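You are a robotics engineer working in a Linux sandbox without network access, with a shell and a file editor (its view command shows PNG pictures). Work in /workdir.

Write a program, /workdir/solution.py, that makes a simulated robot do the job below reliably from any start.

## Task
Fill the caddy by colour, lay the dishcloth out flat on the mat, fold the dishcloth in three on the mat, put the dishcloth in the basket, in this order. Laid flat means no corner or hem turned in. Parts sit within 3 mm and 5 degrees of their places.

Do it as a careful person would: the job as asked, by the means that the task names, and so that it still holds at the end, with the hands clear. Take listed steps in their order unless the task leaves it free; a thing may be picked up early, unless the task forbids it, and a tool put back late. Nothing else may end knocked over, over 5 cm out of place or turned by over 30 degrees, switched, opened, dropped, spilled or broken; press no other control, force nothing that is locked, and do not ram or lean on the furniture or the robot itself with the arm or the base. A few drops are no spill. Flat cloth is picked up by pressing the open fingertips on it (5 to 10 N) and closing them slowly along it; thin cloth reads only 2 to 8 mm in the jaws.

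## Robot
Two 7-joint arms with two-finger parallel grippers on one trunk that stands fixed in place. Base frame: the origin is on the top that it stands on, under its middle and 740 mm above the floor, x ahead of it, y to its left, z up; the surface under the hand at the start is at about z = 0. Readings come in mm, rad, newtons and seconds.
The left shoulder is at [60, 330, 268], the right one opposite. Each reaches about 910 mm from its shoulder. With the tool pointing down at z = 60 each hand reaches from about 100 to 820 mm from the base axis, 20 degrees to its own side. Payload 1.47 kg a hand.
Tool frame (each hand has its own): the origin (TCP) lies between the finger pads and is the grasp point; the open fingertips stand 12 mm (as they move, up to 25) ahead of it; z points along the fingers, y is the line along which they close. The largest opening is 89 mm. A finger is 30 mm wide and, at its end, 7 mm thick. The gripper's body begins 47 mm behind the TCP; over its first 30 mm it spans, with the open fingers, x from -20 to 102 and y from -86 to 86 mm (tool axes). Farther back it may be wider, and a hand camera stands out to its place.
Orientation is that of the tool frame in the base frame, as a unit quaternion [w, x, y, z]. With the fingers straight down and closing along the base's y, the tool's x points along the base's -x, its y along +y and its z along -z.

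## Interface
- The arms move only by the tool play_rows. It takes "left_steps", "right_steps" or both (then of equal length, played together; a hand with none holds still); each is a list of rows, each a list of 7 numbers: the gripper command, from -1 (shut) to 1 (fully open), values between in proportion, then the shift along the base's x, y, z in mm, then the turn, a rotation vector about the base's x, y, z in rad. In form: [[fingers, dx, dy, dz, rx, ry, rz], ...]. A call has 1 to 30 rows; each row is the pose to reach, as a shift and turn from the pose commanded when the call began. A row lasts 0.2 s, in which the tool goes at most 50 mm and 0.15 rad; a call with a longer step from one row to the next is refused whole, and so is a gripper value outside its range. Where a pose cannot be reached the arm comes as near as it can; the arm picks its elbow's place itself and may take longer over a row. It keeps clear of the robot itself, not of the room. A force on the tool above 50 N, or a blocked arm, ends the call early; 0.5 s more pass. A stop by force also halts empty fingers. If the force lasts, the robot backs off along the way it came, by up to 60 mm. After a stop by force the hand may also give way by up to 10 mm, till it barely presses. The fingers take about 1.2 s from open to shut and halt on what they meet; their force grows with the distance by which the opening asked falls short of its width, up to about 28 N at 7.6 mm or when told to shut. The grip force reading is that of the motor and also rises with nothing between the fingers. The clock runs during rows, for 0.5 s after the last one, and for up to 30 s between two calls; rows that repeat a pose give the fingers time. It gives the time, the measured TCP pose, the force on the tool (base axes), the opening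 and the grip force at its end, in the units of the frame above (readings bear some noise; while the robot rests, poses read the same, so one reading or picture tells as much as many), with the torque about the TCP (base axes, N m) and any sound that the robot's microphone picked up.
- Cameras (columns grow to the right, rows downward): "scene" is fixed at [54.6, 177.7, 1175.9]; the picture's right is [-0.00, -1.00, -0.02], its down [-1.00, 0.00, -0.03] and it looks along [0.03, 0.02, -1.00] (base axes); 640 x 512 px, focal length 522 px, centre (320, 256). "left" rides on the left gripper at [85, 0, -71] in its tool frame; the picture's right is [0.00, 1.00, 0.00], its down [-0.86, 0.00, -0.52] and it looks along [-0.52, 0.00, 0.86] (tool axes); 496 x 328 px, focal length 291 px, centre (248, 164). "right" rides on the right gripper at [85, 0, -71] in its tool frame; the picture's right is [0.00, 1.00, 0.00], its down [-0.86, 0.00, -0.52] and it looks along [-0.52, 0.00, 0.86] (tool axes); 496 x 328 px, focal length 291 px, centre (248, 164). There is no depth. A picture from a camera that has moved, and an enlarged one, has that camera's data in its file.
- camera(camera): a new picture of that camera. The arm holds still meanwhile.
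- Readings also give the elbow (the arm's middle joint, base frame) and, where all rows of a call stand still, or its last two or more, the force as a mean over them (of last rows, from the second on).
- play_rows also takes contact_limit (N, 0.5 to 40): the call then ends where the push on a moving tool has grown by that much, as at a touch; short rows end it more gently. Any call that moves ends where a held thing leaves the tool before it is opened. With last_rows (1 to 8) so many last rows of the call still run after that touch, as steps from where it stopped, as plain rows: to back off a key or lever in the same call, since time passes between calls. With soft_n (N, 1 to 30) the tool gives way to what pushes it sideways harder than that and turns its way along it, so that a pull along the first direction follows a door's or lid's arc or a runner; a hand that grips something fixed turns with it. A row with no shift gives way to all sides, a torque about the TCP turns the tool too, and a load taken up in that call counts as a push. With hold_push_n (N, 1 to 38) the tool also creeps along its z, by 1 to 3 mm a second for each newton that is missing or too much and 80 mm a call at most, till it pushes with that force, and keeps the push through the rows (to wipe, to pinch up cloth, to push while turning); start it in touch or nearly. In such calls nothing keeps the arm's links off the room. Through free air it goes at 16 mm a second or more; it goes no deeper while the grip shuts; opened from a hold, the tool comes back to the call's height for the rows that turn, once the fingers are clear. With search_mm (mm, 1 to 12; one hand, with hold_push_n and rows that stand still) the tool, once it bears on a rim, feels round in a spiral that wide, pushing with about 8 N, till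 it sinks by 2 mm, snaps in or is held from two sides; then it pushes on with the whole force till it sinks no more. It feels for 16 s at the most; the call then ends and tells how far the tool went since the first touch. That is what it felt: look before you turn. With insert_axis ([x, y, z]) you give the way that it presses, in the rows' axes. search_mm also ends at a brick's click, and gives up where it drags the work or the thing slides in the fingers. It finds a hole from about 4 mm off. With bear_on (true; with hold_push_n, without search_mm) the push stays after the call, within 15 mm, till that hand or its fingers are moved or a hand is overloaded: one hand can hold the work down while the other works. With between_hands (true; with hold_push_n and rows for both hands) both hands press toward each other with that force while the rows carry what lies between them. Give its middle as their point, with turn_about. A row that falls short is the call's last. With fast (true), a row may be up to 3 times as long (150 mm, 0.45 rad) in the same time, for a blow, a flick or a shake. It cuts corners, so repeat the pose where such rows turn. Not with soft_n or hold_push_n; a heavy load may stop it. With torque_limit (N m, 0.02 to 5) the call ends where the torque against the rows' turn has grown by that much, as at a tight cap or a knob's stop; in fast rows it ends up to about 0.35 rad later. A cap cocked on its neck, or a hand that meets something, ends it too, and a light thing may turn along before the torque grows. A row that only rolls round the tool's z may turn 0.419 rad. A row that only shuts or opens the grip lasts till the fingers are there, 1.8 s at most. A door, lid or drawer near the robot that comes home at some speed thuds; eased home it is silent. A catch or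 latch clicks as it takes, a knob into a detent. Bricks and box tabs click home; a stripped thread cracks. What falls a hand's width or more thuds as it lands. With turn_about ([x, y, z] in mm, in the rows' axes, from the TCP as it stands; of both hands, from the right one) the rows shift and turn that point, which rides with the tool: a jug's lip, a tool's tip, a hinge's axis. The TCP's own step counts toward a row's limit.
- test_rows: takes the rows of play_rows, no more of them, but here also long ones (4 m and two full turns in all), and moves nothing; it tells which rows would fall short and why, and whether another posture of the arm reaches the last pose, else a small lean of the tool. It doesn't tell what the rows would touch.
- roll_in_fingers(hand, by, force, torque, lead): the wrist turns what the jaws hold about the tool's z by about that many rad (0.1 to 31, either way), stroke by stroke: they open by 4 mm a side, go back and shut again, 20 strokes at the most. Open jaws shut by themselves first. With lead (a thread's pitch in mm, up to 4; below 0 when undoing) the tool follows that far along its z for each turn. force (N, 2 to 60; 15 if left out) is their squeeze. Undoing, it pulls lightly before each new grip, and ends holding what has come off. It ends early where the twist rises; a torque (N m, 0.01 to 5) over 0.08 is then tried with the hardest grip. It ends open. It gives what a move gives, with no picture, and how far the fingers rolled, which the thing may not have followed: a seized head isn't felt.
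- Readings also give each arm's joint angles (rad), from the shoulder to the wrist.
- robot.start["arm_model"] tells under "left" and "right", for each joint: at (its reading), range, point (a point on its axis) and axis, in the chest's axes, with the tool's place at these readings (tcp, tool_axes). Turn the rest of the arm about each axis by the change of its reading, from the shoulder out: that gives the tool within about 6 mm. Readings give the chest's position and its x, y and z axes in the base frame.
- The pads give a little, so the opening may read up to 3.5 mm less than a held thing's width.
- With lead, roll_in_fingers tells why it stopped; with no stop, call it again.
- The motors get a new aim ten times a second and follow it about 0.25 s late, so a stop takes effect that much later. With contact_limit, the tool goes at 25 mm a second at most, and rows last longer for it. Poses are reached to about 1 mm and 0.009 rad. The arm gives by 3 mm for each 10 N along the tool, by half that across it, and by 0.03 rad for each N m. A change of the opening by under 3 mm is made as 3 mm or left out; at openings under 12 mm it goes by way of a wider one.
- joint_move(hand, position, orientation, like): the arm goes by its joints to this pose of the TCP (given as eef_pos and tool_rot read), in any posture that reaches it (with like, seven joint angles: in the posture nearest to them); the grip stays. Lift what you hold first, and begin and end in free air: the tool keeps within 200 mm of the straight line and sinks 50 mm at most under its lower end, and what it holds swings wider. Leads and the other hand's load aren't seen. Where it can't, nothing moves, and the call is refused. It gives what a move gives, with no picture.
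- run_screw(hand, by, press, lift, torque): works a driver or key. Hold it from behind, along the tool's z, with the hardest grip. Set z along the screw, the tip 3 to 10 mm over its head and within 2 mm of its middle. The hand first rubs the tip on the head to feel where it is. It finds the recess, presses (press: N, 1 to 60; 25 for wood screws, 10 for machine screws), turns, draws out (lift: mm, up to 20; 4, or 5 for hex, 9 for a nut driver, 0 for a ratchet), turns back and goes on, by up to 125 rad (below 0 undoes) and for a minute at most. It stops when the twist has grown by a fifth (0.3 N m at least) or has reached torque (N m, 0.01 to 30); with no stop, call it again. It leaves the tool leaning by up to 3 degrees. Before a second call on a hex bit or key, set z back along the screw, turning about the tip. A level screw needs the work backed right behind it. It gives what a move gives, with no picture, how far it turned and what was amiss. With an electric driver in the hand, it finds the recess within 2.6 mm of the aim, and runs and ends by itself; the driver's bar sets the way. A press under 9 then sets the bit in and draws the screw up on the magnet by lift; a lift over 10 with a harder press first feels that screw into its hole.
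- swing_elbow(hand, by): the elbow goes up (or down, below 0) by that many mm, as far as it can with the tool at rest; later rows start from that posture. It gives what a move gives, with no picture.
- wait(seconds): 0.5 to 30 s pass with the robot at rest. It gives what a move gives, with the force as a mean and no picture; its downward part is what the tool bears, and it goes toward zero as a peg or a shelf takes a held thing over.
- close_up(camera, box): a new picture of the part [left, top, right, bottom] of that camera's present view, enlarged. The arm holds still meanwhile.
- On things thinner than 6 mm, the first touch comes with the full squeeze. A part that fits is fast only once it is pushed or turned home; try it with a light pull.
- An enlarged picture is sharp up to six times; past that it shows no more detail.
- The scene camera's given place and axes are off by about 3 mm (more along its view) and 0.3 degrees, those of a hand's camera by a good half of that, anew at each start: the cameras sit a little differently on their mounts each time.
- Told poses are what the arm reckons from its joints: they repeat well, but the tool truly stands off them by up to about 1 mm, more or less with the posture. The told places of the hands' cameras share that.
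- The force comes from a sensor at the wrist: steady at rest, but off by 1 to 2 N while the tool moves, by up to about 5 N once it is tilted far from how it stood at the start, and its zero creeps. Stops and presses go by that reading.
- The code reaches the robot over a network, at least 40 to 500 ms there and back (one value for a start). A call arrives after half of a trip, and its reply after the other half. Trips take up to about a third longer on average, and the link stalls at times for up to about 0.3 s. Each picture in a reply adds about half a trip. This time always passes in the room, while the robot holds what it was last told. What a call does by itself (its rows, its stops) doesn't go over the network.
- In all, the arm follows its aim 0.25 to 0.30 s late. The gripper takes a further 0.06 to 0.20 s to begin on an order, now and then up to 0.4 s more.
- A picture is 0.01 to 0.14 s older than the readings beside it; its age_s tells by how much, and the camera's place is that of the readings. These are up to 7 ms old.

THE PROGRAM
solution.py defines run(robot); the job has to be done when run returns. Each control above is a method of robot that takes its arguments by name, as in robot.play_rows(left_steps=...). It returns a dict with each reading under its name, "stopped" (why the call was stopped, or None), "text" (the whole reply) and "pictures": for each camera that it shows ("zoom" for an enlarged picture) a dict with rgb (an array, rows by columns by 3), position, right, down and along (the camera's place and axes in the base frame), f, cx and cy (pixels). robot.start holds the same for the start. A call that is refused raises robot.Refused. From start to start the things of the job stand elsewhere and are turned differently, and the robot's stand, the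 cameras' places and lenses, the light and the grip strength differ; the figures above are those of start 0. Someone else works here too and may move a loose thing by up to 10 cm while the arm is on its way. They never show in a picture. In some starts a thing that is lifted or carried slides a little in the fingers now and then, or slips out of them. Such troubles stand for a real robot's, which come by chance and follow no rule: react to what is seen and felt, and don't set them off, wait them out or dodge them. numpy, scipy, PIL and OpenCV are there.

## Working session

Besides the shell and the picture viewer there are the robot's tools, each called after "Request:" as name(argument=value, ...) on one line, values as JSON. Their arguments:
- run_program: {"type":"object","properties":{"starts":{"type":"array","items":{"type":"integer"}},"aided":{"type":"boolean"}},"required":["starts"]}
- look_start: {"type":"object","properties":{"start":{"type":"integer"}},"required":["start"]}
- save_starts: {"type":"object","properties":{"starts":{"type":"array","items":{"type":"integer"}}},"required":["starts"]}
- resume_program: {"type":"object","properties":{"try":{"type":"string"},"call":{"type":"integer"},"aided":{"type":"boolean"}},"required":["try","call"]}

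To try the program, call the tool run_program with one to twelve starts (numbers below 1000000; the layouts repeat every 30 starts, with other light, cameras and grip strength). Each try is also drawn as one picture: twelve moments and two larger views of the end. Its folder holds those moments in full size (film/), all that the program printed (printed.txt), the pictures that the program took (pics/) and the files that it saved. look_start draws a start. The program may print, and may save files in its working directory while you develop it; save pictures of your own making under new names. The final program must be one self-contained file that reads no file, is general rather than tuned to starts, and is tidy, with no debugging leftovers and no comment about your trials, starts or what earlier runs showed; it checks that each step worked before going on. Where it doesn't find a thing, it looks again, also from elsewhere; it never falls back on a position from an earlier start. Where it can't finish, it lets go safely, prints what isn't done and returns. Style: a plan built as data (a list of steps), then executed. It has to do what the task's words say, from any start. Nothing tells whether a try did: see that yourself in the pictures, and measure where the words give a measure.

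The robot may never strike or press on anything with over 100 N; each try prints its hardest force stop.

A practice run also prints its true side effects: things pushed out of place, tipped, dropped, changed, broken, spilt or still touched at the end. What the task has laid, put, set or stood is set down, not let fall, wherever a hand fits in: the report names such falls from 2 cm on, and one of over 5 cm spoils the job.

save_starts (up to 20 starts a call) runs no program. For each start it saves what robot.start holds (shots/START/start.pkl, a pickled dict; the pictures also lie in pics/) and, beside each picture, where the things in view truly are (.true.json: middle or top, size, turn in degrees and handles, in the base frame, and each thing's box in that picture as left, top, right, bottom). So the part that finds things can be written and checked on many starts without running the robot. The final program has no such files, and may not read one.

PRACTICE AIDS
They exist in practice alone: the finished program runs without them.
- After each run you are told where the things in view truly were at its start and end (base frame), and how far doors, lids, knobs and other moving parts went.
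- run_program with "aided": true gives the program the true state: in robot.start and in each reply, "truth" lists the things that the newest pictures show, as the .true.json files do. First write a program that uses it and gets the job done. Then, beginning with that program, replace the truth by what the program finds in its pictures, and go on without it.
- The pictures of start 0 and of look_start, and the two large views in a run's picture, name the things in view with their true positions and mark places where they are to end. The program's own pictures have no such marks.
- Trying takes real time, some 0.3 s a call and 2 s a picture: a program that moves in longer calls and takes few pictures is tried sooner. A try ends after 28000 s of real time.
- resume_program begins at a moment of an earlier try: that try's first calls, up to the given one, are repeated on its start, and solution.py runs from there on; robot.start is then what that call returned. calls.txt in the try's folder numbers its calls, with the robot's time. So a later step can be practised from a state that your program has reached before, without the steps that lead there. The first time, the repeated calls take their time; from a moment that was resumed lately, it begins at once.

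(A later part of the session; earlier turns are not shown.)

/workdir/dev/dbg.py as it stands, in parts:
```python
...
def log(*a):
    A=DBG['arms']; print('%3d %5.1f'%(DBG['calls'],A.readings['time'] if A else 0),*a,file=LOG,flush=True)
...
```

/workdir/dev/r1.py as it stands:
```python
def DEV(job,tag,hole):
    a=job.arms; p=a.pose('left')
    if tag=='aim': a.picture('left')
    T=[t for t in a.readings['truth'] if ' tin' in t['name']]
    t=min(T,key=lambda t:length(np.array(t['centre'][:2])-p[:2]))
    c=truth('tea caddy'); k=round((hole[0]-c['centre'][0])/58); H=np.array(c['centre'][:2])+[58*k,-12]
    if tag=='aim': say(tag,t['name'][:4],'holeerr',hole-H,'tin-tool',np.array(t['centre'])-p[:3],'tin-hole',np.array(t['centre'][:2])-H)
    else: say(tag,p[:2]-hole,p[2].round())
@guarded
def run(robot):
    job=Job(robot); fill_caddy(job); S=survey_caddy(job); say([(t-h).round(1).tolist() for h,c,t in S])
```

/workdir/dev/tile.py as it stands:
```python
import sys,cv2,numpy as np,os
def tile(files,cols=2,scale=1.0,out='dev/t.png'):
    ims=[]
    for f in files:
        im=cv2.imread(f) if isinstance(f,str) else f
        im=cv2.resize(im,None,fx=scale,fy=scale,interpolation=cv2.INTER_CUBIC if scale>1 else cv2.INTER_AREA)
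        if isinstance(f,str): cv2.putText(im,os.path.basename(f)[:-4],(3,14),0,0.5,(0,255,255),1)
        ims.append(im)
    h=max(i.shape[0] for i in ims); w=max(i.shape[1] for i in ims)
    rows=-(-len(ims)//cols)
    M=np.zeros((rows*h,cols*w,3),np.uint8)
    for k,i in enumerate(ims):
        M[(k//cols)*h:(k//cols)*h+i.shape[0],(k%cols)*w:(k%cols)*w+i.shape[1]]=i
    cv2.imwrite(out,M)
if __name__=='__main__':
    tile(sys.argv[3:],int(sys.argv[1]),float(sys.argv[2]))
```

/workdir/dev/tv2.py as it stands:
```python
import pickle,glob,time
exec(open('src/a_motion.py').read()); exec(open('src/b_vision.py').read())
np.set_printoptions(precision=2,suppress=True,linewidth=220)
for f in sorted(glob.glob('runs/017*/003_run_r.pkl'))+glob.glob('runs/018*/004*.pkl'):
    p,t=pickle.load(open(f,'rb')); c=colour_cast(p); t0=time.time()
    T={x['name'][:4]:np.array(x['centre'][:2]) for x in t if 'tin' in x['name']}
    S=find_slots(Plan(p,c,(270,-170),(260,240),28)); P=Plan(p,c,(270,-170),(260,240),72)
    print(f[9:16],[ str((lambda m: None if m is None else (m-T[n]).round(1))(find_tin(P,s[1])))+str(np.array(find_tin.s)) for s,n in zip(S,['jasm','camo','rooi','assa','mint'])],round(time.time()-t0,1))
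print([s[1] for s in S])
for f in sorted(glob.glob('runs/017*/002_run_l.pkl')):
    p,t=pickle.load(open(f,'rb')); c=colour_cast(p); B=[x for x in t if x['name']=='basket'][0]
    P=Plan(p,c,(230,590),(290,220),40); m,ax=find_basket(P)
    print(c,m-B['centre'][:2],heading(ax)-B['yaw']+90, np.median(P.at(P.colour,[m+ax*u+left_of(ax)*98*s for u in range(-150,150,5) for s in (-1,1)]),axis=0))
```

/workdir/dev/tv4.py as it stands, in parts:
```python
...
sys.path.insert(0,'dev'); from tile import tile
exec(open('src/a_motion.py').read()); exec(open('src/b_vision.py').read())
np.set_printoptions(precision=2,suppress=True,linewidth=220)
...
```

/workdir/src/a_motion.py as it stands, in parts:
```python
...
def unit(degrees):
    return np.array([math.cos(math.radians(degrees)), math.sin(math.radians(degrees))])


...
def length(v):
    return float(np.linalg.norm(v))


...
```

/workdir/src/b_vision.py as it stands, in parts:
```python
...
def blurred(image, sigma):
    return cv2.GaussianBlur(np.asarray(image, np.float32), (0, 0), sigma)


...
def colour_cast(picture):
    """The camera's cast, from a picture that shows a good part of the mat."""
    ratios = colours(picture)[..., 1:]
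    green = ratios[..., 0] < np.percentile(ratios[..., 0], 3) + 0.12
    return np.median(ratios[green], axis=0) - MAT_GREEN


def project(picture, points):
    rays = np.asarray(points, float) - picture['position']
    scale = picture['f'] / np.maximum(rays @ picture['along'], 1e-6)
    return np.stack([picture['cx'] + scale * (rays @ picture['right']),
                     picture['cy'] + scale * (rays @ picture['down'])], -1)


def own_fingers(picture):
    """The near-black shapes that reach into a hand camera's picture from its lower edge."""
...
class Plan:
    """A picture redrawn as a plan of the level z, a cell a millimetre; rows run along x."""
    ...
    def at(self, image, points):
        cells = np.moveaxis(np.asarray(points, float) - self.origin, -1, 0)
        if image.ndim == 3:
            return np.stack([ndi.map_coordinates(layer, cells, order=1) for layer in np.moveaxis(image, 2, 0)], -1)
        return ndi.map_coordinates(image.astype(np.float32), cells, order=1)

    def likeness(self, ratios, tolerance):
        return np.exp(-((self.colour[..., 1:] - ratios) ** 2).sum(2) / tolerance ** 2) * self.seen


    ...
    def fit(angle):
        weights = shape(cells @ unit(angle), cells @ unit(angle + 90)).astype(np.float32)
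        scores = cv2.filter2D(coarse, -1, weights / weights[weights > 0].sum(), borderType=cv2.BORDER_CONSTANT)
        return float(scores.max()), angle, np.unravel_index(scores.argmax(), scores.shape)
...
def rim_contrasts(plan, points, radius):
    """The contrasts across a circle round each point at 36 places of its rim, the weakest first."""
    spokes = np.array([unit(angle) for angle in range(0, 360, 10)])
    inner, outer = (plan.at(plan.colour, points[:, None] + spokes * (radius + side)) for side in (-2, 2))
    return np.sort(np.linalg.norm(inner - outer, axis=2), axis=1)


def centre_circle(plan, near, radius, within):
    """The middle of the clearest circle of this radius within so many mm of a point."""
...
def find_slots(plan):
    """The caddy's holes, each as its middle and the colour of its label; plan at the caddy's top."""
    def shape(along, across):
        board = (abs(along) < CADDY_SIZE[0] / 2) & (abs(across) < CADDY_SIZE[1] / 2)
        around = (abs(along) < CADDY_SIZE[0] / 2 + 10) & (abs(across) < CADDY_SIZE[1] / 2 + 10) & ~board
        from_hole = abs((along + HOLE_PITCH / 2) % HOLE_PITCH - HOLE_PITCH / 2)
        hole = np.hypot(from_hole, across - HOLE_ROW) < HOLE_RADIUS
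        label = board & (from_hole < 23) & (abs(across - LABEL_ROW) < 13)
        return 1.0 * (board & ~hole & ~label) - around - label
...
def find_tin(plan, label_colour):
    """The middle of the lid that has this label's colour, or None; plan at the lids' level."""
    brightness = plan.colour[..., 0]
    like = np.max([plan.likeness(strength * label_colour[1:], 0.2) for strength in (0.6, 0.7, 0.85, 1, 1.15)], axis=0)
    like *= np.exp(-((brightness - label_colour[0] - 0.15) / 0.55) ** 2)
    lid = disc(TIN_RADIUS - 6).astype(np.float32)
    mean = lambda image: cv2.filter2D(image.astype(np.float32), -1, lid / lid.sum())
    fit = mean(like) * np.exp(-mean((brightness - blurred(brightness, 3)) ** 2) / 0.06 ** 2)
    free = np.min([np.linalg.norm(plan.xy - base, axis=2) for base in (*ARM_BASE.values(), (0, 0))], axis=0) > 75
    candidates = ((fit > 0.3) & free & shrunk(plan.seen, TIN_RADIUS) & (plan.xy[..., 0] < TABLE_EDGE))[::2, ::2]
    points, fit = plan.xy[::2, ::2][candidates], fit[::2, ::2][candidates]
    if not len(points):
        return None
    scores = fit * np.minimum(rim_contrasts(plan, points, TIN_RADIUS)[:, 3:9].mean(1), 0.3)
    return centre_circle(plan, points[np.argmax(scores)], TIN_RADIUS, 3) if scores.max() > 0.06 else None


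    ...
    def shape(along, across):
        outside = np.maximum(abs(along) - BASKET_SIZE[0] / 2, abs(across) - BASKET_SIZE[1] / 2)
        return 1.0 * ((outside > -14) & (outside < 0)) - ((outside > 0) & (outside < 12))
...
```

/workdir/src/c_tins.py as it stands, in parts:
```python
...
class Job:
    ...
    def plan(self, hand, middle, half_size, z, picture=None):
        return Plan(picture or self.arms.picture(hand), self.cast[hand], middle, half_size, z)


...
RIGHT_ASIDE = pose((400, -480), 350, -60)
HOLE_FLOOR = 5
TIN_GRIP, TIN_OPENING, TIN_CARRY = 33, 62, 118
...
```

View /workdir/dev/t.png

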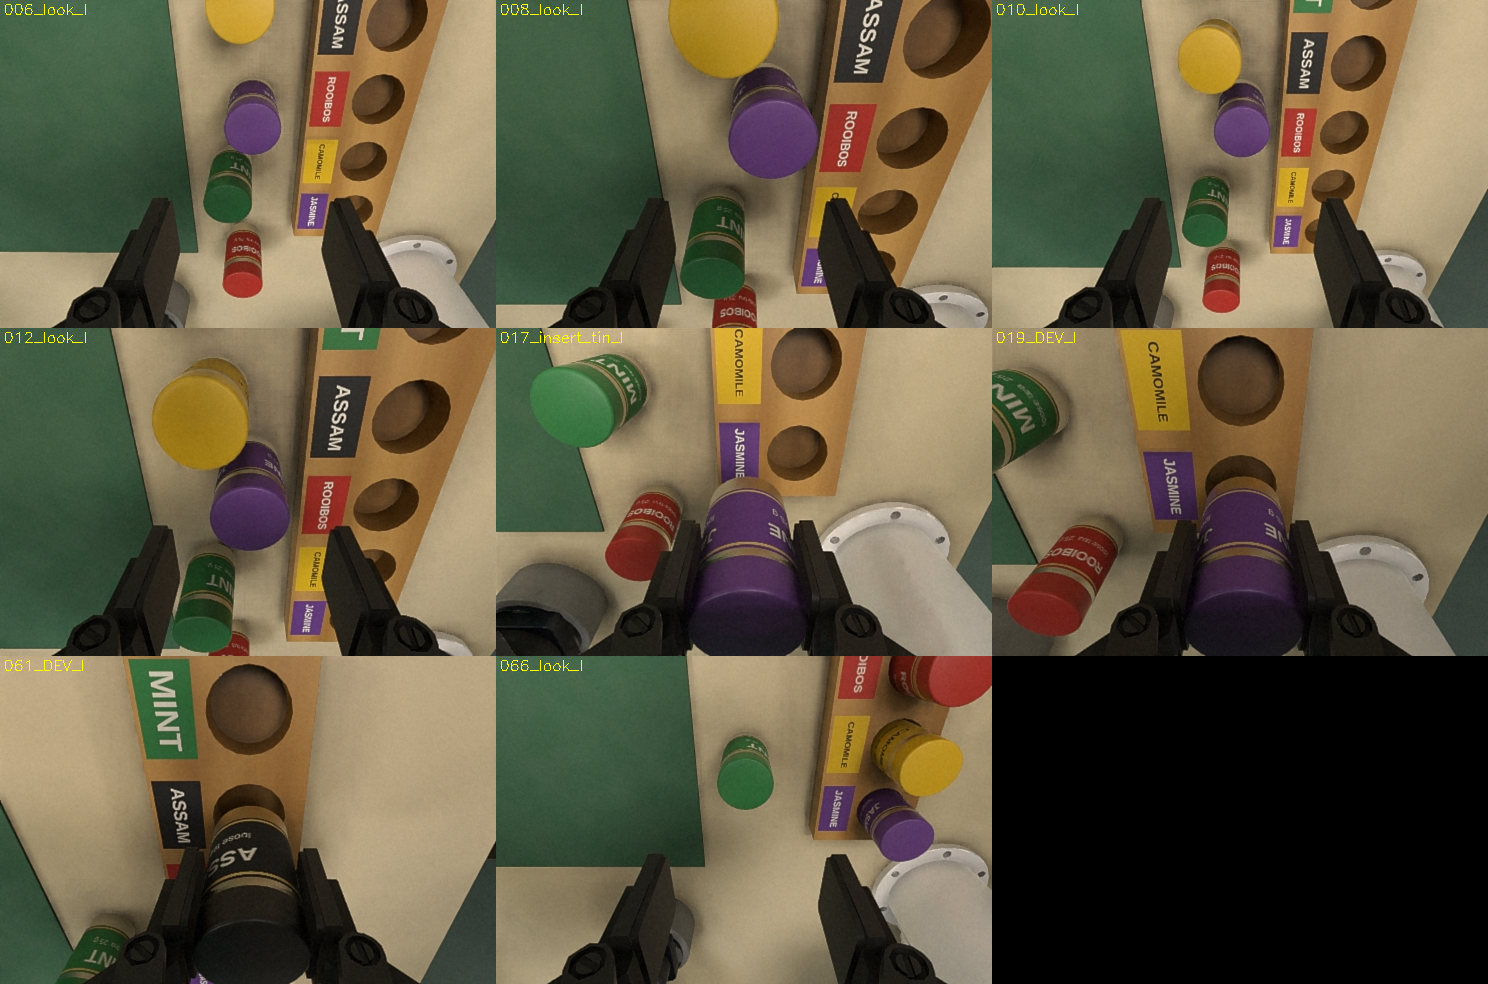

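```bash
cd /workdir; cat > dev/tv5.py <<'E'
import pickle,glob,time,sys
exec(open('src/a_motion.py').read()); exec(open('src/b_vision.py').read())
np.set_printoptions(precision=2,suppress=True,linewidth=220)
for d in sys.argv[1:]:
  p,t=pickle.load(open(sorted(glob.glob(d+'/*survey_l.pkl'))[0],'rb')); c=colour_cast(p)
  S=find_slots(Plan(p,c,(270,-170),(260,240),28)); N=['jasm','camo','rooi','assa','mint']
  print([s[1] for s in S])
  for f in sorted(glob.glob(d+'/*look_l.pkl')):
    p,t=pickle.load(open(f,'rb'))
    T={x['name'][:4]:np.array(x['centre'][:2]) for x in t if 'tin' in x['name']}
    n=min(T,key=lambda n:length(T[n]-np.array(p['position'][:2])+[85,0]))
    P=Plan(p,c,T[n],130,72); m=find_tin(P,S[N.index(n)][1]); m2=centre_circle(P,T[n],20,6)
    sp=np.array([unit(a) for a in range(0,360,10)])
    print(f[-14:-4],n,round(p['position'][2]),None if m is None else m-T[n],m2-T[n],P.at(P.colour,m2+8*sp).mean(0)-S[N.index(n)][1],rim_contrasts(P,m2[None],20)[0,[2,6,12,24]])
E
python3 dev/tv5.py runs/020_start12
```

```text
[array([ 4.54,  0.35, -0.59], dtype=float32), array([4.72, 0.16, 1.15], dtype=float32), array([4.39, 0.89, 0.14], dtype=float32), array([4.03, 0.03, 0.06], dtype=float32), array([ 4.45, -0.49,  0.44], dtype=float32)]
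006_look_l jasm 257 [ 2.25 -1.  ] [ 2.25 -1.  ] [-0.02  0.01 -0.02] [0.43 0.51 0.75 0.87]
008_look_l jasm 187 [ 3.  -0.5] [ 3.  -0.5] [-0.11  0.04 -0.05] [0.55 0.67 0.96 0.98]
010_look_l jasm 258 [ 3.   -0.75] [ 3.   -0.75] [-0.   -0.   -0.01] [0.42 0.65 0.75 0.87]
012_look_l jasm 187 [ 3.25 -0.5 ] [ 3.25 -0.5 ] [-0.37  0.02 -0.04] [0.42 0.54 0.86 0.94]
024_look_l camo 258 [ 4.   -0.25] [ 4.   -0.25] [-0.08  0.01  0.05] [0.51 0.62 0.73 0.94]
026_look_l camo 187 [5. 0.] [5. 0.] [-0.37  0.03  0.21] [0.24 0.41 1.06 1.15]
038_look_l rooi 257 [ 2. -1.] [ 2. -1.] [-0.21  0.17  0.04] [0.24 0.39 0.98 1.13]
040_look_l rooi 188 [ 2.75 -1.  ] [ 2.75 -1.  ] [-0.4   0.21  0.06] [0.24 0.33 1.05 1.19]
052_look_l assa 259 [ 4.   -0.75] [ 4.   -0.75] [-0.03 -0.07 -0.04] [0.56 0.64 0.77 0.98]
054_look_l assa 188 None [ 4.5 -0.5] [-0.35 -0.09 -0.03] [0.11 0.29 1.13 1.37]
066_look_l mint 259 None [ 3.   -0.75] [-0.24 -0.25  0.09] [0.45 0.51 0.8  0.96]
```

```bash
cd /workdir; python3 - <<'E'
s=open('src/b_vision.py').read()
s=s.replace("""    like = np.max([plan.likeness(strength * label_colour[1:], 0.2) for strength in (0.6, 0.7, 0.85, 1, 1.15)], axis=0)
    like *= np.exp(-((brightness - label_colour[0] - 0.15) / 0.55) ** 2)
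""","""    hue = label_colour[1:]
    strength = np.clip(plan.colour[..., 1:] @ hue / (hue @ hue), 0.6, 1.6)[..., None]
    like = plan.likeness(strength * hue, 0.22) * np.exp(-((brightness - label_colour[0]) / 0.7) ** 4)
""")
s=s.replace("/ 0.06 ** 2)","/ 0.08 ** 2)")
s=s.replace("    return centre_circle(plan, points[np.argmax(scores)], TIN","    find_tin.s=(fit[np.argmax(scores)],scores.max(),scores[np.linalg.norm(points-points[np.argmax(scores)],axis=1)>25].max(initial=0)) #DEV\n    return centre_circle(plan, points[np.argmax(scores)], TIN")
open('src/b_vision.py','w').write(s)
t=open('dev/tv5.py').read()
t=t.replace("m2-T[n],P.at","np.array(find_tin.s),P.at")
open('dev/tv5.py','w').write(t)
E
python3 dev/tv5.py runs/020_start12; python3 dev/tv2.py | head -9
```

```text
[array([ 4.54,  0.35, -0.59], dtype=float32), array([4.72, 0.16, 1.15], dtype=float32), array([4.39, 0.89, 0.14], dtype=float32), array([4.03, 0.03, 0.06], dtype=float32), array([ 4.45, -0.49,  0.44], dtype=float32)]
006_look_l jasm 257 [ 2.25 -1.  ] [0.98 0.29 0.  ] [-0.02  0.01 -0.02] [0.43 0.51 0.75 0.87]
008_look_l jasm 187 [ 3.  -0.5] [0.97 0.29 0.  ] [-0.11  0.04 -0.05] [0.55 0.67 0.96 0.98]
010_look_l jasm 258 [ 3.   -0.75] [0.98 0.29 0.  ] [-0.   -0.   -0.01] [0.42 0.65 0.75 0.87]
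012_look_l jasm 187 [ 3.25 -0.5 ] [0.88 0.26 0.  ] [-0.37  0.02 -0.04] [0.42 0.54 0.86 0.94]
024_look_l camo 258 [ 4.   -0.25] [0.97 0.29 0.  ] [-0.08  0.01  0.05] [0.51 0.62 0.73 0.94]
026_look_l camo 187 [5. 0.] [0.85 0.25 0.  ] [-0.37  0.03  0.21] [0.24 0.41 1.06 1.15]
038_look_l rooi 257 [ 2. -1.] [0.94 0.28 0.  ] [-0.21  0.17  0.04] [0.24 0.39 0.98 1.13]
040_look_l rooi 188 [ 2.75 -1.  ] [0.8  0.24 0.  ] [-0.4   0.21  0.06] [0.24 0.33 1.05 1.19]
052_look_l assa 259 [ 4.   -0.75] [0.85 0.26 0.  ] [-0.03 -0.07 -0.04] [0.56 0.64 0.77 0.98]
054_look_l assa 188 [ 4.5 -0.5] [0.63 0.19 0.  ] [-0.35 -0.09 -0.03] [0.11 0.29 1.13 1.37]
066_look_l mint 259 [ 3.   -0.75] [0.78 0.24 0.02] [-0.24 -0.25  0.09] [0.45 0.51 0.8  0.96]
start12 ['[ 0. -1.][0.97 0.29 0.  ]', '[-0.2  0. ][0.96 0.29 0.07]', '[ 3.2 -0.8][0.92 0.27 0.  ]', '[-2.5 -0.5][0.77 0.18 0.12]', '[ 1.  -0.5][0.79 0.22 0.01]'] 1.1
start14 ['[ 1.2 -3. ][0.96 0.29 0.  ]', '[ 0.8 -3. ][0.92 0.28 0.06]', '[ 3.2 -3. ][0.95 0.28 0.  ]', '[ 1.2 -2. ][0.8  0.24 0.11]', '[ 2.2 -3. ][0.97 0.28 0.02]'] 1.0
start19 ['[-1.5  0. ][0.96 0.29 0.  ]', '[-2.  -0.5][0.94 0.28 0.09]', '[1.2 0. ][0.9  0.25 0.  ]', '[-1.2  1.2][0.73 0.2  0.13]', '[0.2 0. ][0.9  0.22 0.01]'] 1.1
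start2/ ['[-1.  -2.2][0.95 0.28 0.  ]', '[-2.  -2.2][0.94 0.28 0.03]', '[ 1.  -2.2][0.92 0.28 0.  ]', '[-4.2 -2.2][0.76 0.23 0.04]', '[-0.2 -1.5][0.93 0.28 0.03]'] 1.0
start23 ['[-1. -1.][0.97 0.29 0.  ]', '[-2.5 -1. ][0.94 0.28 0.04]', '[ 0.8 -1. ][0.9  0.27 0.  ]', '[-1.  0.][0.79 0.24 0.17]', '[-0.8 -1. ][0.78 0.23 0.01]'] 1.1
start24 ['[-0.2 -0.8][0.96 0.29 0.  ]', '[-1.2 -1.2][0.93 0.28 0.08]', '[ 1.2 -0.2][0.95 0.27 0.  ]', '[-0.2 -0.2][0.77 0.22 0.1 ]', '[-0.2 -0.8][0.96 0.29 0.02]'] 1.1
start7/ ['[-3.2 -3.8][0.97 0.29 0.  ]', '[-2.8 -4. ][0.92 0.28 0.05]', '[-2.  -3.8][0.92 0.28 0.  ]', '[-1.8 -3.5][0.85 0.23 0.13]', '[-3.  -3.5][0.89 0.25 0.02]'] 1.0
start9/ ['[-1.  1.][0.96 0.29 0.  ]', '[-1.2  1.2][0.96 0.29 0.05]', '[0.8 0.8][0.93 0.28 0.  ]', '[-0.5  2. ][0.84 0.25 0.17]', '[-0.5  1.5][0.93 0.27 0.01]'] 1.1
start12 ['[-2.   0.2][0.98 0.29 0.  ]', '[-1.8  1.2][0.91 0.27 0.07]', '[-0.8  1.2][0.93 0.28 0.  ]', '[-1.5  1.5][0.77 0.23 0.11]', '[-2.   1.2][0.88 0.26 0.02]'] 1.1
```

```bash
cd /workdir; sed -i 's/plan.likeness(strength \* hue, 0.22)/plan.likeness(strength * hue, 0.14 + 0.12 * length(hue))/' src/b_vision.py; python3 dev/tv5.py runs/020_start12 | grep assa; python3 dev/tv2.py | head -9 | cut -d"'" -f8; sed -i '/#DEV/d' src/b_vision.py; sed -i 's/HOLE_FLOOR = 5/HOLE_FLOOR = 6/' src/c_tins.py
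cat src/a_motion.py src/b_vision.py src/c_tins.py dev/dbg.py dev/r1.py > solution.py
```

```text
052_look_l assa 259 [ 4.   -0.75] [0.77 0.23 0.  ] [-0.03 -0.07 -0.04] [0.56 0.64 0.77 0.98]
054_look_l assa 188 [ 4.5 -0.5] [0.52 0.16 0.  ] [-0.35 -0.09 -0.03] [0.11 0.29 1.13 1.37]
[-2.5 -0.5][0.75 0.17 0.09]
[ 1.2 -2. ][0.75 0.23 0.03]
[-1.2  1.2][0.7  0.19 0.1 ]
[-4.2 -2.2][0.7  0.21 0.03]
[-1.  0.][0.77 0.23 0.12]
[-0.2 -0.2][0.75 0.22 0.03]
[-1.8 -3.5][0.82 0.22 0.03]
[-0.5  2. ][0.8  0.24 0.11]
[-1.5  1.5][0.77 0.23 0.02]
```

Request:
run_program(starts=[1,2,3,4,5,6], aided=true)

```text
start 1: the program ran to its end; ended at 156 s after 79 calls; force stops 0; side effects: none; picture: runs/021_start1/film.png
truly, at the start (base frame, mm): mint tin middle [225.0, -135.0, 36.0], turned 129.0 degrees; assam tin middle [433.0, -124.0, 36.0], turned 53.0 degrees; rooibos tin middle [91.0, -122.0, 36.0], turned 154.0 degrees; camomile tin middle [355.0, -127.0, 36.0], turned 84.0 degrees; jasmine tin middle [290.0, -114.0, 36.0], turned 96.0 degrees; dishcloth middle [280.0, 585.0, 23.0], its own corners [[148.0, 512.0, 9.0], [396.0, 528.0, 13.0], [411.0, 660.0, 9.0], [159.0, 660.0, 9.0]], 32% lying open; mat top [280.0, 180.0, 3.0], turned 90.0 degrees; cloth basket top [254.0, 589.0, 8.0], turned 87.0 degrees; basket middle [254.0, 589.0, 21.0], turned 87.0 degrees; tea caddy middle [295.0, -225.0, 14.0], turned 90.0 degrees
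truly, at the end (base frame, mm): mint tin middle [414.0, -236.0, 42.0], turned 130.0 degrees; assam tin middle [359.0, -238.0, 42.0], turned 54.0 degrees; rooibos tin middle [298.0, -238.0, 42.0], turned 156.0 degrees; camomile tin middle [240.0, -235.0, 42.0], turned 85.0 degrees; jasmine tin middle [182.0, -235.0, 42.0], turned 98.0 degrees; dishcloth middle [280.0, 585.0, 23.0], its own corners [[148.0, 512.0, 9.0], [396.0, 528.0, 13.0], [411.0, 660.0, 9.0], [159.0, 660.0, 9.0]], 32% lying open; cloth basket top [254.0, 589.0, 8.0], turned 87.0 degrees; tea caddy middle [300.0, -224.0, 14.0], turned 89.0 degrees
15 aim jasm holeerr [2.4 2.7] tin-tool [-4.3  0.2  3.7] tin-hole [-2.  2.]
18 end [-0.5  1.5] 119.0
29 aim camo holeerr [2.4 2.5] tin-tool [-3.9 -0.3  3.5] tin-hole [-2.  2.]
32 end [0.3 1. ] 118.0
43 aim rooi holeerr [2.1 3.3] tin-tool [-3.1  0.6  2.6] tin-hole [-2.  4.]
45 searched [-1.7 -7.7] 39.0
47 end [-6.6 -6.5] 115.0
58 aim assa holeerr [1.9 0.5] tin-tool [-4.3 -0.2  1.6] tin-hole [-1.  1.]
60 searched [ 9.7 -0.2] 40.0
62 end [ 6.4 -1.9] 116.0
73 aim mint holeerr [2.1 0.3] tin-tool [-3.8 -0.2  2.5] tin-hole [-2.  0.]
76 end [-0.3  0.1] 118.0
79 [[-1.6, -1.3], [-1.1, -0.5], [-0.6, -3.3], [2.1, -4.0], [1.1, 0.3]]

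start 2: the program ran to its end; ended at 143 s after 78 calls; force stops 0; side effects: none; picture: runs/021_start2/film.png
truly, at the start (base frame, mm): mint tin middle [222.0, -125.0, 36.0], turned 125.0 degrees; assam tin middle [437.0, -134.0, 36.0], turned 47.0 degrees; rooibos tin middle [99.0, -135.0, 36.0], turned 158.0 degrees; camomile tin middle [365.0, -145.0, 36.0], turned 90.0 degrees; jasmine tin middle [291.0, -129.0, 36.0], turned 105.0 degrees; dishcloth middle [264.0, 593.0, 23.0], its own corners [[139.0, 510.0, 9.0], [384.0, 547.0, 13.0], [388.0, 680.0, 9.0], [137.0, 658.0, 9.0]], 32% lying open; cloth basket top [237.0, 595.0, 8.0], turned 92.0 degrees; basket middle [237.0, 595.0, 21.0], turned 92.0 degrees; tea caddy middle [295.0, -225.0, 14.0], turned 90.0 degrees
truly, at the end (base frame, mm): mint tin middle [415.0, -229.0, 42.0], turned 126.0 degrees; assam tin middle [355.0, -229.0, 42.0], turned 47.0 degrees; rooibos tin middle [298.0, -230.0, 42.0], turned 159.0 degrees; camomile tin middle [241.0, -231.0, 42.0], turned 92.0 degrees; jasmine tin middle [183.0, -232.0, 42.0], turned 104.0 degrees; dishcloth middle [264.0, 593.0, 23.0], its own corners [[139.0, 510.0, 9.0], [384.0, 547.0, 13.0], [388.0, 680.0, 9.0], [137.0, 658.0, 9.0]], 32% lying open; cloth basket top [237.0, 595.0, 8.0], turned 92.0 degrees; tea caddy middle [298.0, -219.0, 14.0], turned 91.0 degrees
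15 aim jasm holeerr [1.6 1.5] tin-tool [-2.7  0.2  2.9] tin-hole [-1.  1.]
18 end [0.2 0.3] 119.0
29 aim camo holeerr [2.1 1.2] tin-tool [-2.2  0.4  2.1] tin-hole [0. 2.]
32 end [-0.1  0.6] 119.0
43 aim rooi holeerr [1.9 1.5] tin-tool [-2.9  0.2  3.3] tin-hole [-1.  2.]
46 end [-0.   0.8] 118.0
57 aim assa holeerr [2.1 1.5] tin-tool [-4.4  1.   4.3] tin-hole [-3.  2.]
60 end [ 0.3 -0.1] 119.0
71 aim mint holeerr [1.9 1.3] tin-tool [-4.2  0.3  4. ] tin-hole [-2.  2.]
73 searched [7.6 6.7] 39.0
75 end [12.3  8.2] 113.0
78 [[0.8, 0.0], [1.8, -0.2], [1.0, -0.0], [0.5, -1.0], [4.6, -0.5]]

start 3: the program ran to its end; ended at 155 s after 80 calls; force stops 0; side effects: none; picture: runs/021_start3/film.png
truly, at the start (base frame, mm): mint tin middle [222.0, -125.0, 36.0], turned 125.0 degrees; assam tin middle [451.0, -119.0, 36.0], turned 44.0 degrees; rooibos tin middle [102.0, -137.0, 36.0], turned 159.0 degrees; camomile tin middle [365.0, -124.0, 36.0], turned 72.0 degrees; jasmine tin middle [294.0, -116.0, 36.0], turned 90.0 degrees; dishcloth middle [298.0, 605.0, 23.0], its own corners [[174.0, 520.0, 9.0], [419.0, 561.0, 13.0], [421.0, 694.0, 9.0], [170.0, 668.0, 9.0]], 32% lying open; mat top [280.0, 180.0, 3.0], turned 90.0 degrees; cloth basket top [271.0, 607.0, 8.0], turned 93.0 degrees; basket middle [271.0, 607.0, 21.0], turned 93.0 degrees; tea caddy middle [295.0, -225.0, 14.0], turned 90.0 degrees
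truly, at the end (base frame, mm): mint tin middle [415.0, -245.0, 42.0], turned 124.0 degrees; assam tin middle [360.0, -244.0, 42.0], turned 44.0 degrees; rooibos tin middle [299.0, -245.0, 42.0], turned 159.0 degrees; camomile tin middle [241.0, -244.0, 42.0], turned 68.0 degrees; jasmine tin middle [183.0, -243.0, 42.0], turned 90.0 degrees; dishcloth middle [298.0, 605.0, 23.0], its own corners [[174.0, 520.0, 9.0], [419.0, 561.0, 13.0], [421.0, 694.0, 9.0], [170.0, 668.0, 9.0]], 32% lying open; cloth basket top [271.0, 607.0, 8.0], turned 93.0 degrees; tea caddy middle [301.0, -231.0, 14.0], turned 89.0 degrees
15 aim jasm holeerr [ 0.1 -2. ] tin-tool [-0.6  0.5  3. ] tin-hole [-1. -2.]
18 end [-0.  -0.1] 120.0
29 aim camo holeerr [-0.4 -2.5] tin-tool [-1.8  1.1  1.1] tin-hole [-1. -3.]
32 end [-1.6  1.2] 118.0
43 aim rooi holeerr [-0.4 -2.5] tin-tool [-0.2  0.   3.6] tin-hole [-1. -2.]
45 searched [ 0.5 -6.2] 39.0
47 end [-4.4 -6.7] 115.0
58 aim assa holeerr [ 0.4 -2.5] tin-tool [-1.9  0.4  2.1] tin-hole [-1. -2.]
60 searched [7.7 2.6] 40.0
62 end [9.2 3.2] 114.0
73 aim mint holeerr [-0.4 -3.7] tin-tool [-1.4 -0.4  2.7] tin-hole [-2. -4.]
75 STOP stopped in row 2 (left hand): it sank and bears again, or is held from two sides; the commanded pose is now th
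75 searched [-0.2  1.9] 39.0
77 end [0.3 2.2] 119.0
80 [[-1.9, -2.0], [-1.6, -2.3], [-0.9, -2.5], [2.6, -1.7], [2.1, -2.0]]

start 4: the program ran to its end; ended at 128 s after 81 calls; force stops 0; side effects: none; picture: runs/021_start4/film.png
truly, at the start (base frame, mm): mint tin middle [225.0, -129.0, 36.0], turned 122.0 degrees; assam tin middle [441.0, -131.0, 36.0], turned 35.0 degrees; rooibos tin middle [132.0, -139.0, 36.0], turned 164.0 degrees; camomile tin middle [373.0, -130.0, 36.0], turned 74.0 degrees; jasmine tin middle [311.0, -120.0, 36.0], turned 96.0 degrees; dishcloth middle [286.0, 562.0, 23.0], its own corners [[160.0, 481.0, 9.0], [406.0, 513.0, 13.0], [412.0, 646.0, 9.0], [161.0, 629.0, 9.0]], 32% lying open; mat top [280.0, 180.0, 3.0], turned 90.0 degrees; cloth basket top [260.0, 565.0, 8.0], turned 91.0 degrees; basket middle [260.0, 565.0, 21.0], turned 91.0 degrees; tea caddy middle [295.0, -225.0, 14.0], turned 90.0 degrees
truly, at the end (base frame, mm): mint tin middle [409.0, -236.0, 42.0], turned 123.0 degrees; assam tin middle [352.0, -236.0, 42.0], turned 36.0 degrees; rooibos tin middle [293.0, -237.0, 42.0], turned 164.0 degrees; camomile tin middle [235.0, -237.0, 42.0], turned 74.0 degrees; jasmine tin middle [177.0, -236.0, 42.0], turned 97.0 degrees; dishcloth middle [286.0, 562.0, 23.0], its own corners [[160.0, 481.0, 9.0], [406.0, 513.0, 13.0], [412.0, 646.0, 9.0], [161.0, 629.0, 9.0]], 32% lying open; mat top [280.0, 180.0, 3.0], turned 90.0 degrees; cloth basket top [260.0, 565.0, 8.0], turned 91.0 degrees; tea caddy middle [295.0, -225.0, 14.0], turned 90.0 degrees
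19 aim jasm holeerr [0.1 0.5] tin-tool [-1.1  0.2  3.6] tin-hole [-2.  1.]
22 end [-0.   0.7] 118.0
33 aim camo holeerr [-0.1 -0. ] tin-tool [-2.3 -0.1  2.6] tin-hole [-2.  0.]
36 end [0.1 0.4] 119.0
47 aim rooi holeerr [-0.4  0.5] tin-tool [-1.   0.1  2.4] tin-hole [-2.  1.]
50 end [-0.2  0.3] 119.0
61 aim assa holeerr [-0.4  0.3] tin-tool [-0.5  0.3  3.3] tin-hole [-1.  0.]
64 end [-0.  1.] 118.0
75 aim mint holeerr [-0.4  0.5] tin-tool [-1.   0.3  3.2] tin-hole [-2.  1.]
78 end [ 0.2 -0.5] 119.0
81 [[-2.6, 1.8], [-2.4, 1.0], [-1.6, -0.3], [0.1, -0.8], [0.1, 0.7]]

start 5: the program ran to its end; ended at 135 s after 82 calls; force stops 0; side effects: none; picture: runs/021_start5/film.png
truly, at the start (base frame, mm): mint tin middle [222.0, -122.0, 36.0], turned 128.0 degrees; assam tin middle [435.0, -123.0, 36.0], turned 44.0 degrees; rooibos tin middle [113.0, -135.0, 36.0], turned 165.0 degrees; camomile tin middle [361.0, -123.0, 36.0], turned 69.0 degrees; jasmine tin middle [288.0, -120.0, 36.0], turned 89.0 degrees; dishcloth middle [225.0, 587.0, 23.0], its own corners [[100.0, 503.0, 9.0], [345.0, 540.0, 13.0], [349.0, 674.0, 9.0], [98.0, 652.0, 9.0]], 32% lying open; mat top [280.0, 180.0, 3.0], turned 90.0 degrees; cloth basket top [198.0, 589.0, 8.0], turned 92.0 degrees; basket middle [198.0, 589.0, 21.0], turned 92.0 degrees; tea caddy middle [295.0, -225.0, 14.0], turned 90.0 degrees
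truly, at the end (base frame, mm): mint tin middle [418.0, -242.0, 45.0], turned 113.0 degrees; assam tin middle [347.0, -240.0, 42.0], turned 45.0 degrees; rooibos tin middle [291.0, -240.0, 42.0], turned 166.0 degrees; camomile tin middle [232.0, -239.0, 42.0], turned 69.0 degrees; jasmine tin middle [174.0, -238.0, 42.0], turned 89.0 degrees; dishcloth middle [225.0, 587.0, 23.0], its own corners [[100.0, 503.0, 9.0], [345.0, 540.0, 13.0], [349.0, 674.0, 9.0], [98.0, 652.0, 9.0]], 32% lying open; mat top [280.0, 180.0, 3.0], turned 90.0 degrees; cloth basket top [198.0, 589.0, 8.0], turned 92.0 degrees; tea caddy middle [291.0, -229.0, 14.0], turned 89.0 degrees
15 aim jasm holeerr [4.  0.5] tin-tool [-4.9 -0.4  3.9] tin-hole [-1.  1.]
18 end [0.4 0.7] 117.0
29 aim camo holeerr [4.2 0.5] tin-tool [-4.6  0.3  3.1] tin-hole [0. 1.]
32 end [0.7 0.4] 118.0
43 aim rooi holeerr [3.7 0. ] tin-tool [-3.4  0.2  4.3] tin-hole [-1. -1.]
46 end [0.3 0.3] 119.0
57 aim assa holeerr [4.5 0.5] tin-tool [-7.4  1.   0.6] tin-hole [-2.  1.]
60 end [-0.4  0.6] 119.0
70 SHORT left [ 414.9 -236.7   79.  -179.     0.     0. ] [ 418.7 -238.3   88.6 -179.1    0.2   -0.3]
71 aim mint holeerr [3.9 0.3] tin-tool [ -9.7  -0.7 -27.6] tin-hole [-2. -2.]
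73 searched [-0.1 -5.5] 86.0
75 SHORT left [ 414.6 -242.1  166.3 -178.2    0.9   -1.1] [ 410.6 -239.3  157.5 -178.1    0.9   -1.2]
75 end [-4.3 -2.6] 158.0
82 [[-3.6, -3.0], [-1.8, -2.8], [-0.0, -3.0], [-0.3, -2.0], [27.2, 2.5]]

start 6: the program ran to its end; ended at 109 s after 77 calls; force stops 0; side effects: none; picture: runs/021_start6/film.png
truly, at the start (base frame, mm): mint tin middle [222.0, -125.0, 36.0], turned 125.0 degrees; assam tin middle [445.0, -128.0, 36.0], turned 51.0 degrees; rooibos tin middle [139.0, -134.0, 36.0], turned 157.0 degrees; camomile tin middle [369.0, -125.0, 36.0], turned 65.0 degrees; jasmine tin middle [293.0, -134.0, 36.0], turned 101.0 degrees; dishcloth middle [253.0, 607.0, 23.0], its own corners [[153.0, 495.0, 9.0], [382.0, 591.0, 13.0], [353.0, 721.0, 9.0], [115.0, 638.0, 9.0]], 32% lying open; cloth basket top [227.0, 602.0, 8.0], turned 106.0 degrees; basket middle [227.0, 602.0, 21.0], turned 106.0 degrees; tea caddy middle [295.0, -225.0, 14.0], turned 90.0 degrees
truly, at the end (base frame, mm): mint tin middle [410.0, -238.0, 42.0], turned 125.0 degrees; assam tin middle [443.0, -55.0, 23.0], turned -6.0 degrees; rooibos tin middle [294.0, -238.0, 42.0], turned 157.0 degrees; camomile tin middle [235.0, -238.0, 42.0], turned 64.0 degrees; jasmine tin middle [179.0, -238.0, 42.0], turned 101.0 degrees; dishcloth middle [253.0, 607.0, 23.0], its own corners [[153.0, 495.0, 9.0], [382.0, 591.0, 13.0], [353.0, 721.0, 9.0], [115.0, 638.0, 9.0]], 32% lying open; cloth basket top [227.0, 602.0, 8.0], turned 106.0 degrees; tea caddy middle [295.0, -225.0, 14.0], turned 90.0 degrees
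15 aim jasm holeerr [-0.8 -1.8] tin-tool [0.1 0.  3.4] tin-hole [-1. -2.]
18 end [0.7 0.3] 118.0
29 aim camo holeerr [-1.  -1.8] tin-tool [-0.1  0.5  3.4] tin-hole [-2. -2.]
32 end [0.4 0.9] 118.0
43 aim rooi holeerr [-0.5 -1.8] tin-tool [0.7 0.4 3. ] tin-hole [ 0. -1.]
46 end [-0.1  0.6] 118.0
57 aim rooi holeerr [-1.2 -2.2] tin-tool [-56.6   1.4 -37.6] tin-hole [-59.  -1.]
60 end [-0.1  0.1] 109.0
71 aim mint holeerr [-0.5 -1.5] tin-tool [0.  1.4 3.4] tin-hole [-1. -2.]
74 end [-0.  1.] 118.0
77 [[0.4, -2.0], [-1.1, -2.5], [0.4, -1.8], [-5.4, 6.0], [1.1, 0.0]]
```

```bash
cd /workdir; grep -v ' pic ' runs/021_start6/log.txt | awk '$1>=49 && $1<=60' | cut -c1-150; echo; grep -v ' pic ' runs/021_start5/log.txt | awk '$1>=52 && $1<=75' | cut -c1-170;  python3 dev/tile.py 3 1 runs/021_start6/05[57]*.png runs/021_start6/077*.png runs/021_start5/05[57]*.png runs/021_start5/069*.png runs/021_start5/071*.png runs/021_start5/08*.png
```

```text
 49  70.1 move left [ 445.7 -130.7   91.2 -180.    -0.2    0. ] F [-0.2 -0.1 -0.3] gap 62.0
 51  73.3 move left [ 446.6 -129.9   33.4 -180.    -0.2    0. ] F [-0.2  0.  -0.1] gap 62.0
 52  75.2 jaws left [ 446.7 -129.9   33.4 -180.    -0.2   -0.1] F [-0.1  0.1  0.3] gap 39.2 
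 53  76.7 STOP stopped in row 2 (left hand): the held thing left the tool; the commanded pose is now the measured one
 53  76.7 move left [ 446.2 -130.2  118.  -180.     0.2    0.2] F [-0.3  0.1 -0.1] gap 8.0
 54  77.9 move left [ 349.2 -202.6  117.6 -179.9    0.1    0.2] F [ 0.4 -0.1 -0.1] gap 0.0
 56  79.9 move left [ 350.6 -239.4   79.6 -180.2   -0.1    0. ] F [-0.4 -0.1 -0.2] gap 0.0
 57  79.9 aim rooi holeerr [-1.2 -2.2] tin-tool [-56.6   1.4 -37.6] tin-hole [-59.  -1.]
 58  82.9 move left [ 352.2 -239.1   29.2 -180.2   -0.1    0. ] F [ 0.   0.  -0.1] gap 0.0
 59  85.3 jaws left [ 351.8 -239.8   29.4 -179.8    0.1   -0.3] F [-0.1 -0.1 -0.1] gap 56.0 
 60  86.5 move left [ 351.7 -239.1  108.9 -179.8    0.1   -0.3] F [-0.3  0.2  0.1] gap 56.0
 60  86.5 end [-0.1  0.1] 109.0

 52  77.3 jaws left [ 440.8 -120.3   32.4 -179.9    0.     0. ] F [-0.2  0.1  0.1] gap 38.7 
 53  78.3 move left [ 440.1 -120.7  117.6 -179.9    0.     0. ] F [ 0.   0.3 -1. ] gap 38.7
 54  79.8 move left [ 349.4 -202.8  118.3 -179.5   -0.2   -0. ] F [-0.1 -0.1 -0.6] gap 38.7
 56  81.1 move left [ 358.4 -237.    81.4 -178.9    0.3   -0.3] F [ 0.4 -0.4  0. ] gap 38.7
 57  81.1 aim assa holeerr [4.5 0.5] tin-tool [-7.4  1.   0.6] tin-hole [-2.  1.]
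 58  84.1 STOP stopped in row 2 (left hand): the force on the tool changed by as much as was asked; the commanded pose now li
 58  84.1 move left [ 357.2 -235.9   38.4 -178.9   -0.1    0.2] F [0.3 0.2 0.1] gap 38.7
 59  85.3 jaws left [ 357.2 -235.9   38.4 -178.9   -0.1    0.2] F [ 0.2  0.  -0.1] gap 56.0 
 60  86.6 move left [ 357.  -235.9  118.6 -178.9   -0.1    0.1] F [ 0.1 -0.2  0.2] gap 56.0
 60  86.6 end [-0.4  0.6] 119.0
 61  88.2 move left [ 219.9 -122.7  161.6 -179.7    0.2    0.1] F [-0.1 -0.2 -0.3] gap 62.1
 63  89.8 move left [ 227.2 -120.9   92.5 -180.2   -0.3    0. ] F [0.5 0.  0.1] gap 62.1
 65  93.1 move left [ 227.3 -121.3   33.  -180.1    0.     0. ] F [-0.3  0.1  0.3] gap 62.1
 66  94.6 jaws left [ 227.4 -121.4   32.7 -180.1    0.     0. ] F [-0.3  0.   0.5] gap 39.2 
 67  95.8 move left [ 226.8 -121.1  117.7 -180.1    0.     0. ] F [-0.1  0.1 -0.7] gap 38.4
 68  97.6 move left [ 408.8 -200.3  117.9 -178.6    0.2    0.2] F [-0.2  0.1 -0.6] gap 38.4
 70  99.0 move left [ 418.7 -238.3   88.6 -179.1    0.2   -0.3] F [ 2.8  2.8 10.8] gap 38.7
 70  99.0 SHORT left [ 414.9 -236.7   79.  -179.     0.     0. ] [ 418.7 -238.3   88.6 -179.1    0.2   -0.3]
 71  99.0 aim mint holeerr [3.9 0.3] tin-tool [ -9.7  -0.7 -27.6] tin-hole [-2. -2.]
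 72 100.4 STOP stopped in row 1 (left hand): the force on the tool changed by as much as was asked; the commanded pose now li
 72 100.4 move left [ 419.7 -238.8   88.1 -179.     0.5   -0.5] F [0.3 0.1 0.5] gap 38.7
 73 117.7 jaws left [ 414.8 -242.2   86.1 -178.2    0.9   -1.2] F [ 4.1 -3.3  6.5] gap 38.7 {'hold_push_n': 8, 'search_mm': 6}
 73 117.7 searched [-0.1 -5.5] 86.0
 74 119.4 jaws left [ 414.6 -242.1   86.3 -178.2    0.9   -1.1] F [-0.1 -0.1 -0.5] gap 56.0 
 75 120.5 move left [ 410.6 -239.3  157.5 -178.1    0.9   -1.2] F [-0.2  0.   0.3] gap 56.0
 75 120.5 SHORT left [ 414.6 -242.1  166.3 -178.2    0.9   -1.1] [ 410.6 -239.3  157.5 -178.1    0.9   -1.2]
 75 120.5 end [-4.3 -2.6] 158.0
```

View /workdir/dev/t.png

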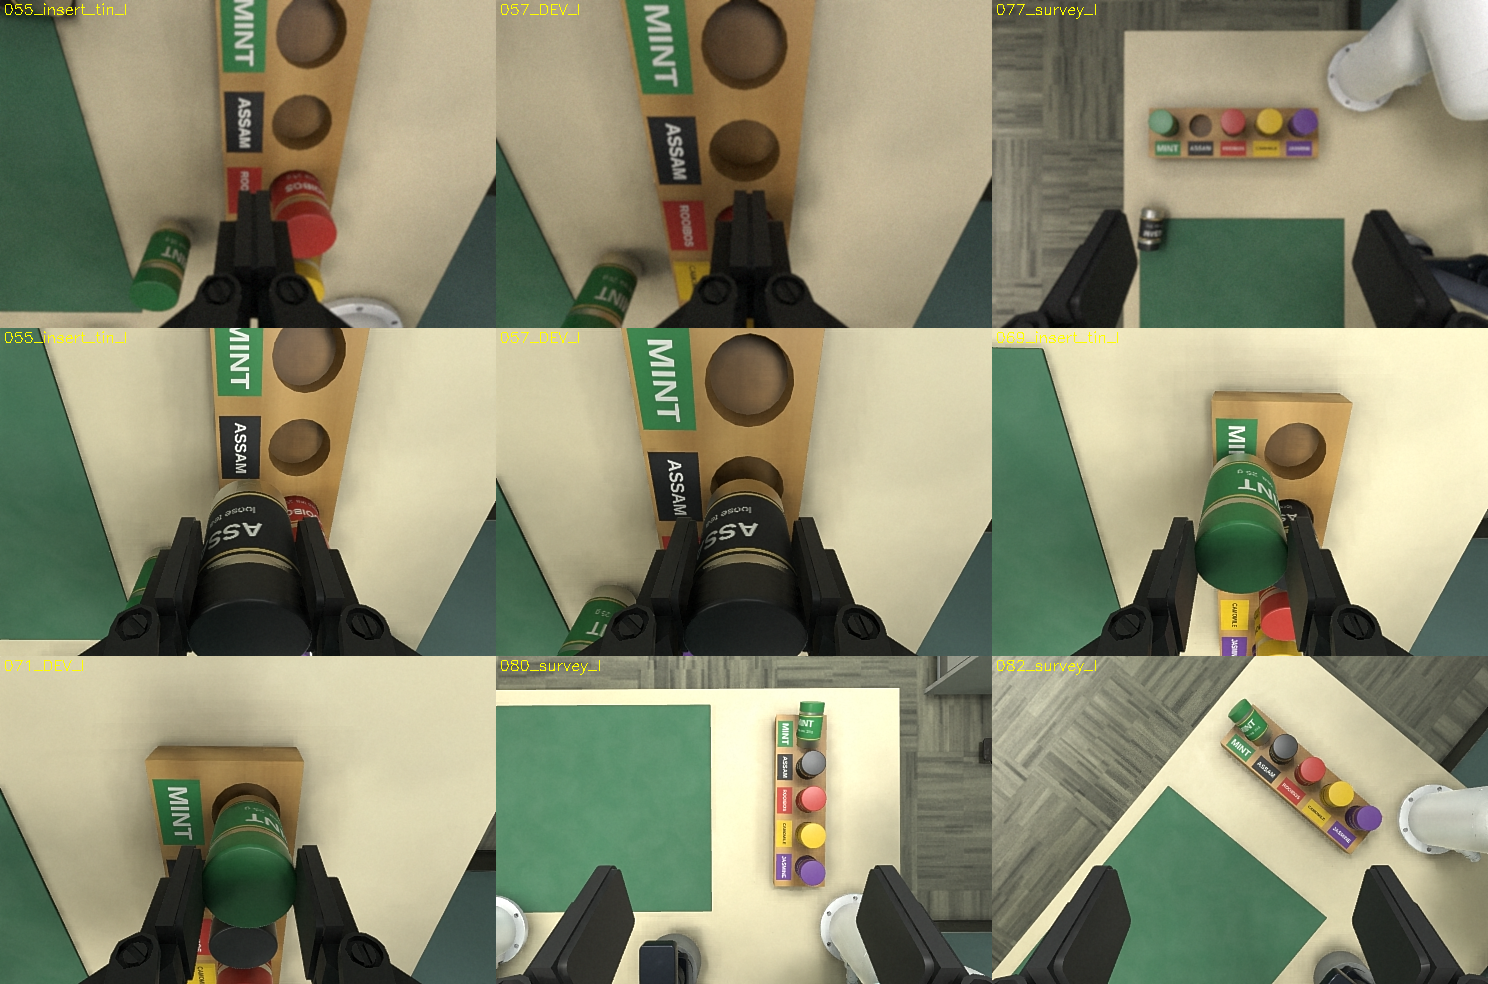

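```bash
cd /workdir; cat > dev/tv6.py <<'E'
import pickle,glob,time,sys
exec(open('src/a_motion.py').read()); exec(open('src/b_vision.py').read())
np.set_printoptions(precision=2,suppress=True,linewidth=220)
def fingers_middle(p):
    rows=slice(int(p['cy']+0.14*p['f']),None)
    g=np.log(blurred(p['rgb'],0.8).max(2)+10)[rows]
    e=abs(cv2.Sobel(g,-1,1,0))*own_fingers(p)[rows]
    sc=np.array([(e*np.roll(e[:,::-1],k,1)).sum() for k in range(-24,25)])
    k=np.argmax(sc[1:-1])+1; d=0.5*(sc[k-1]-sc[k+1])/(sc[k-1]-2*sc[k]+sc[k+1])
    return (k-24+d)/2+e.shape[1]/2-p['cx']
def score(P,m,r):
    return rim_contrasts(P,m[None],r)[0,4:26].mean()
for d in sorted(glob.glob('runs/02[01]*')):
  p,t=pickle.load(open(sorted(glob.glob(d+'/*survey_l.pkl'))[0],'rb')); c=colour_cast(p)
  mids=[];E=[];R=[]
  for f in sorted(glob.glob(d+'/*look_l.pkl')):
    p,t=pickle.load(open(f,'rb')); mids.append(fingers_middle(p)/p['f'])
    if p['position'][2]<220: continue
    T={x['name'][:4]:np.array(x['centre'][:2]) for x in t if 'tin' in x['name']}
    n=min(T,key=lambda n:length(T[n]-np.array(p['position'][:2])+[85,0]))
    P=Plan(p,c,T[n],50,72)
    r=max(np.arange(18,22.1,.5),key=lambda r:score(P,centre_circle(P,T[n],r,6),r)); R.append(r); E.append(centre_circle(P,T[n],20,6)-T[n])
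  H=[];RH=[]
  for f in sorted(glob.glob(d+'/*insert_tin_l.pkl'))[:3]:
    p,t=pickle.load(open(f,'rb')); cd=[x for x in t if x['name']=='tea caddy'][0]['centre']
    k=round((p['position'][0]-85-cd[0])/58); h=np.array(cd[:2])+[58*k,-12]
    P=Plan(p,c,h,50,28); r=max(np.arange(19,24.1,.5),key=lambda r:score(P,centre_circle(P,h,r,6),r)); RH.append(r); H.append(centre_circle(P,h,r,6)-h)
  print(d[9:],'mid mm',np.median(mids).round(4)*110,(np.std(mids)*110).round(2),'tin',np.mean(E,0),np.std(E,0),np.mean(R).round(1),'hole',np.mean(H,0),np.mean(RH).round(1))
E
python3 dev/tv6.py
```

```text
start12 mid mm 1.375 0.04 tin [ 3.04 -0.75] [0.77 0.25] 20.1 hole [ 1.92 -1.33] 20.7
start1 mid mm -1.155 0.03 tin [4.15 2.9 ] [0.12 0.51] 20.1 hole [2.42 2.83] 20.5
start2 mid mm -1.8589999999999998 0.11 tin [3.35 1.8 ] [0.44 0.37] 20.4 hole [1.92 1.42] 21.0
start3 mid mm -0.11 0.02 tin [ 1.05 -1.  ] [0.58 0.39] 20.5 hole [-0.33 -2.  ] 21.2
start4 mid mm 0.88 0.03 tin [1.25 0.88] [0.61 0.4 ] 20.2 hole [-0.08  0.42] 21.0
start5 mid mm 0.5940000000000001 0.03 tin [4.9 1.4] [0.51 0.44] 20.5 hole [3.83 0.33] 21.0
start6 mid mm 2.332 0.12 tin [ 0.65 -2.1 ] [0.58 0.12] 19.7 hole [-0.67 -1.83] 20.5
```

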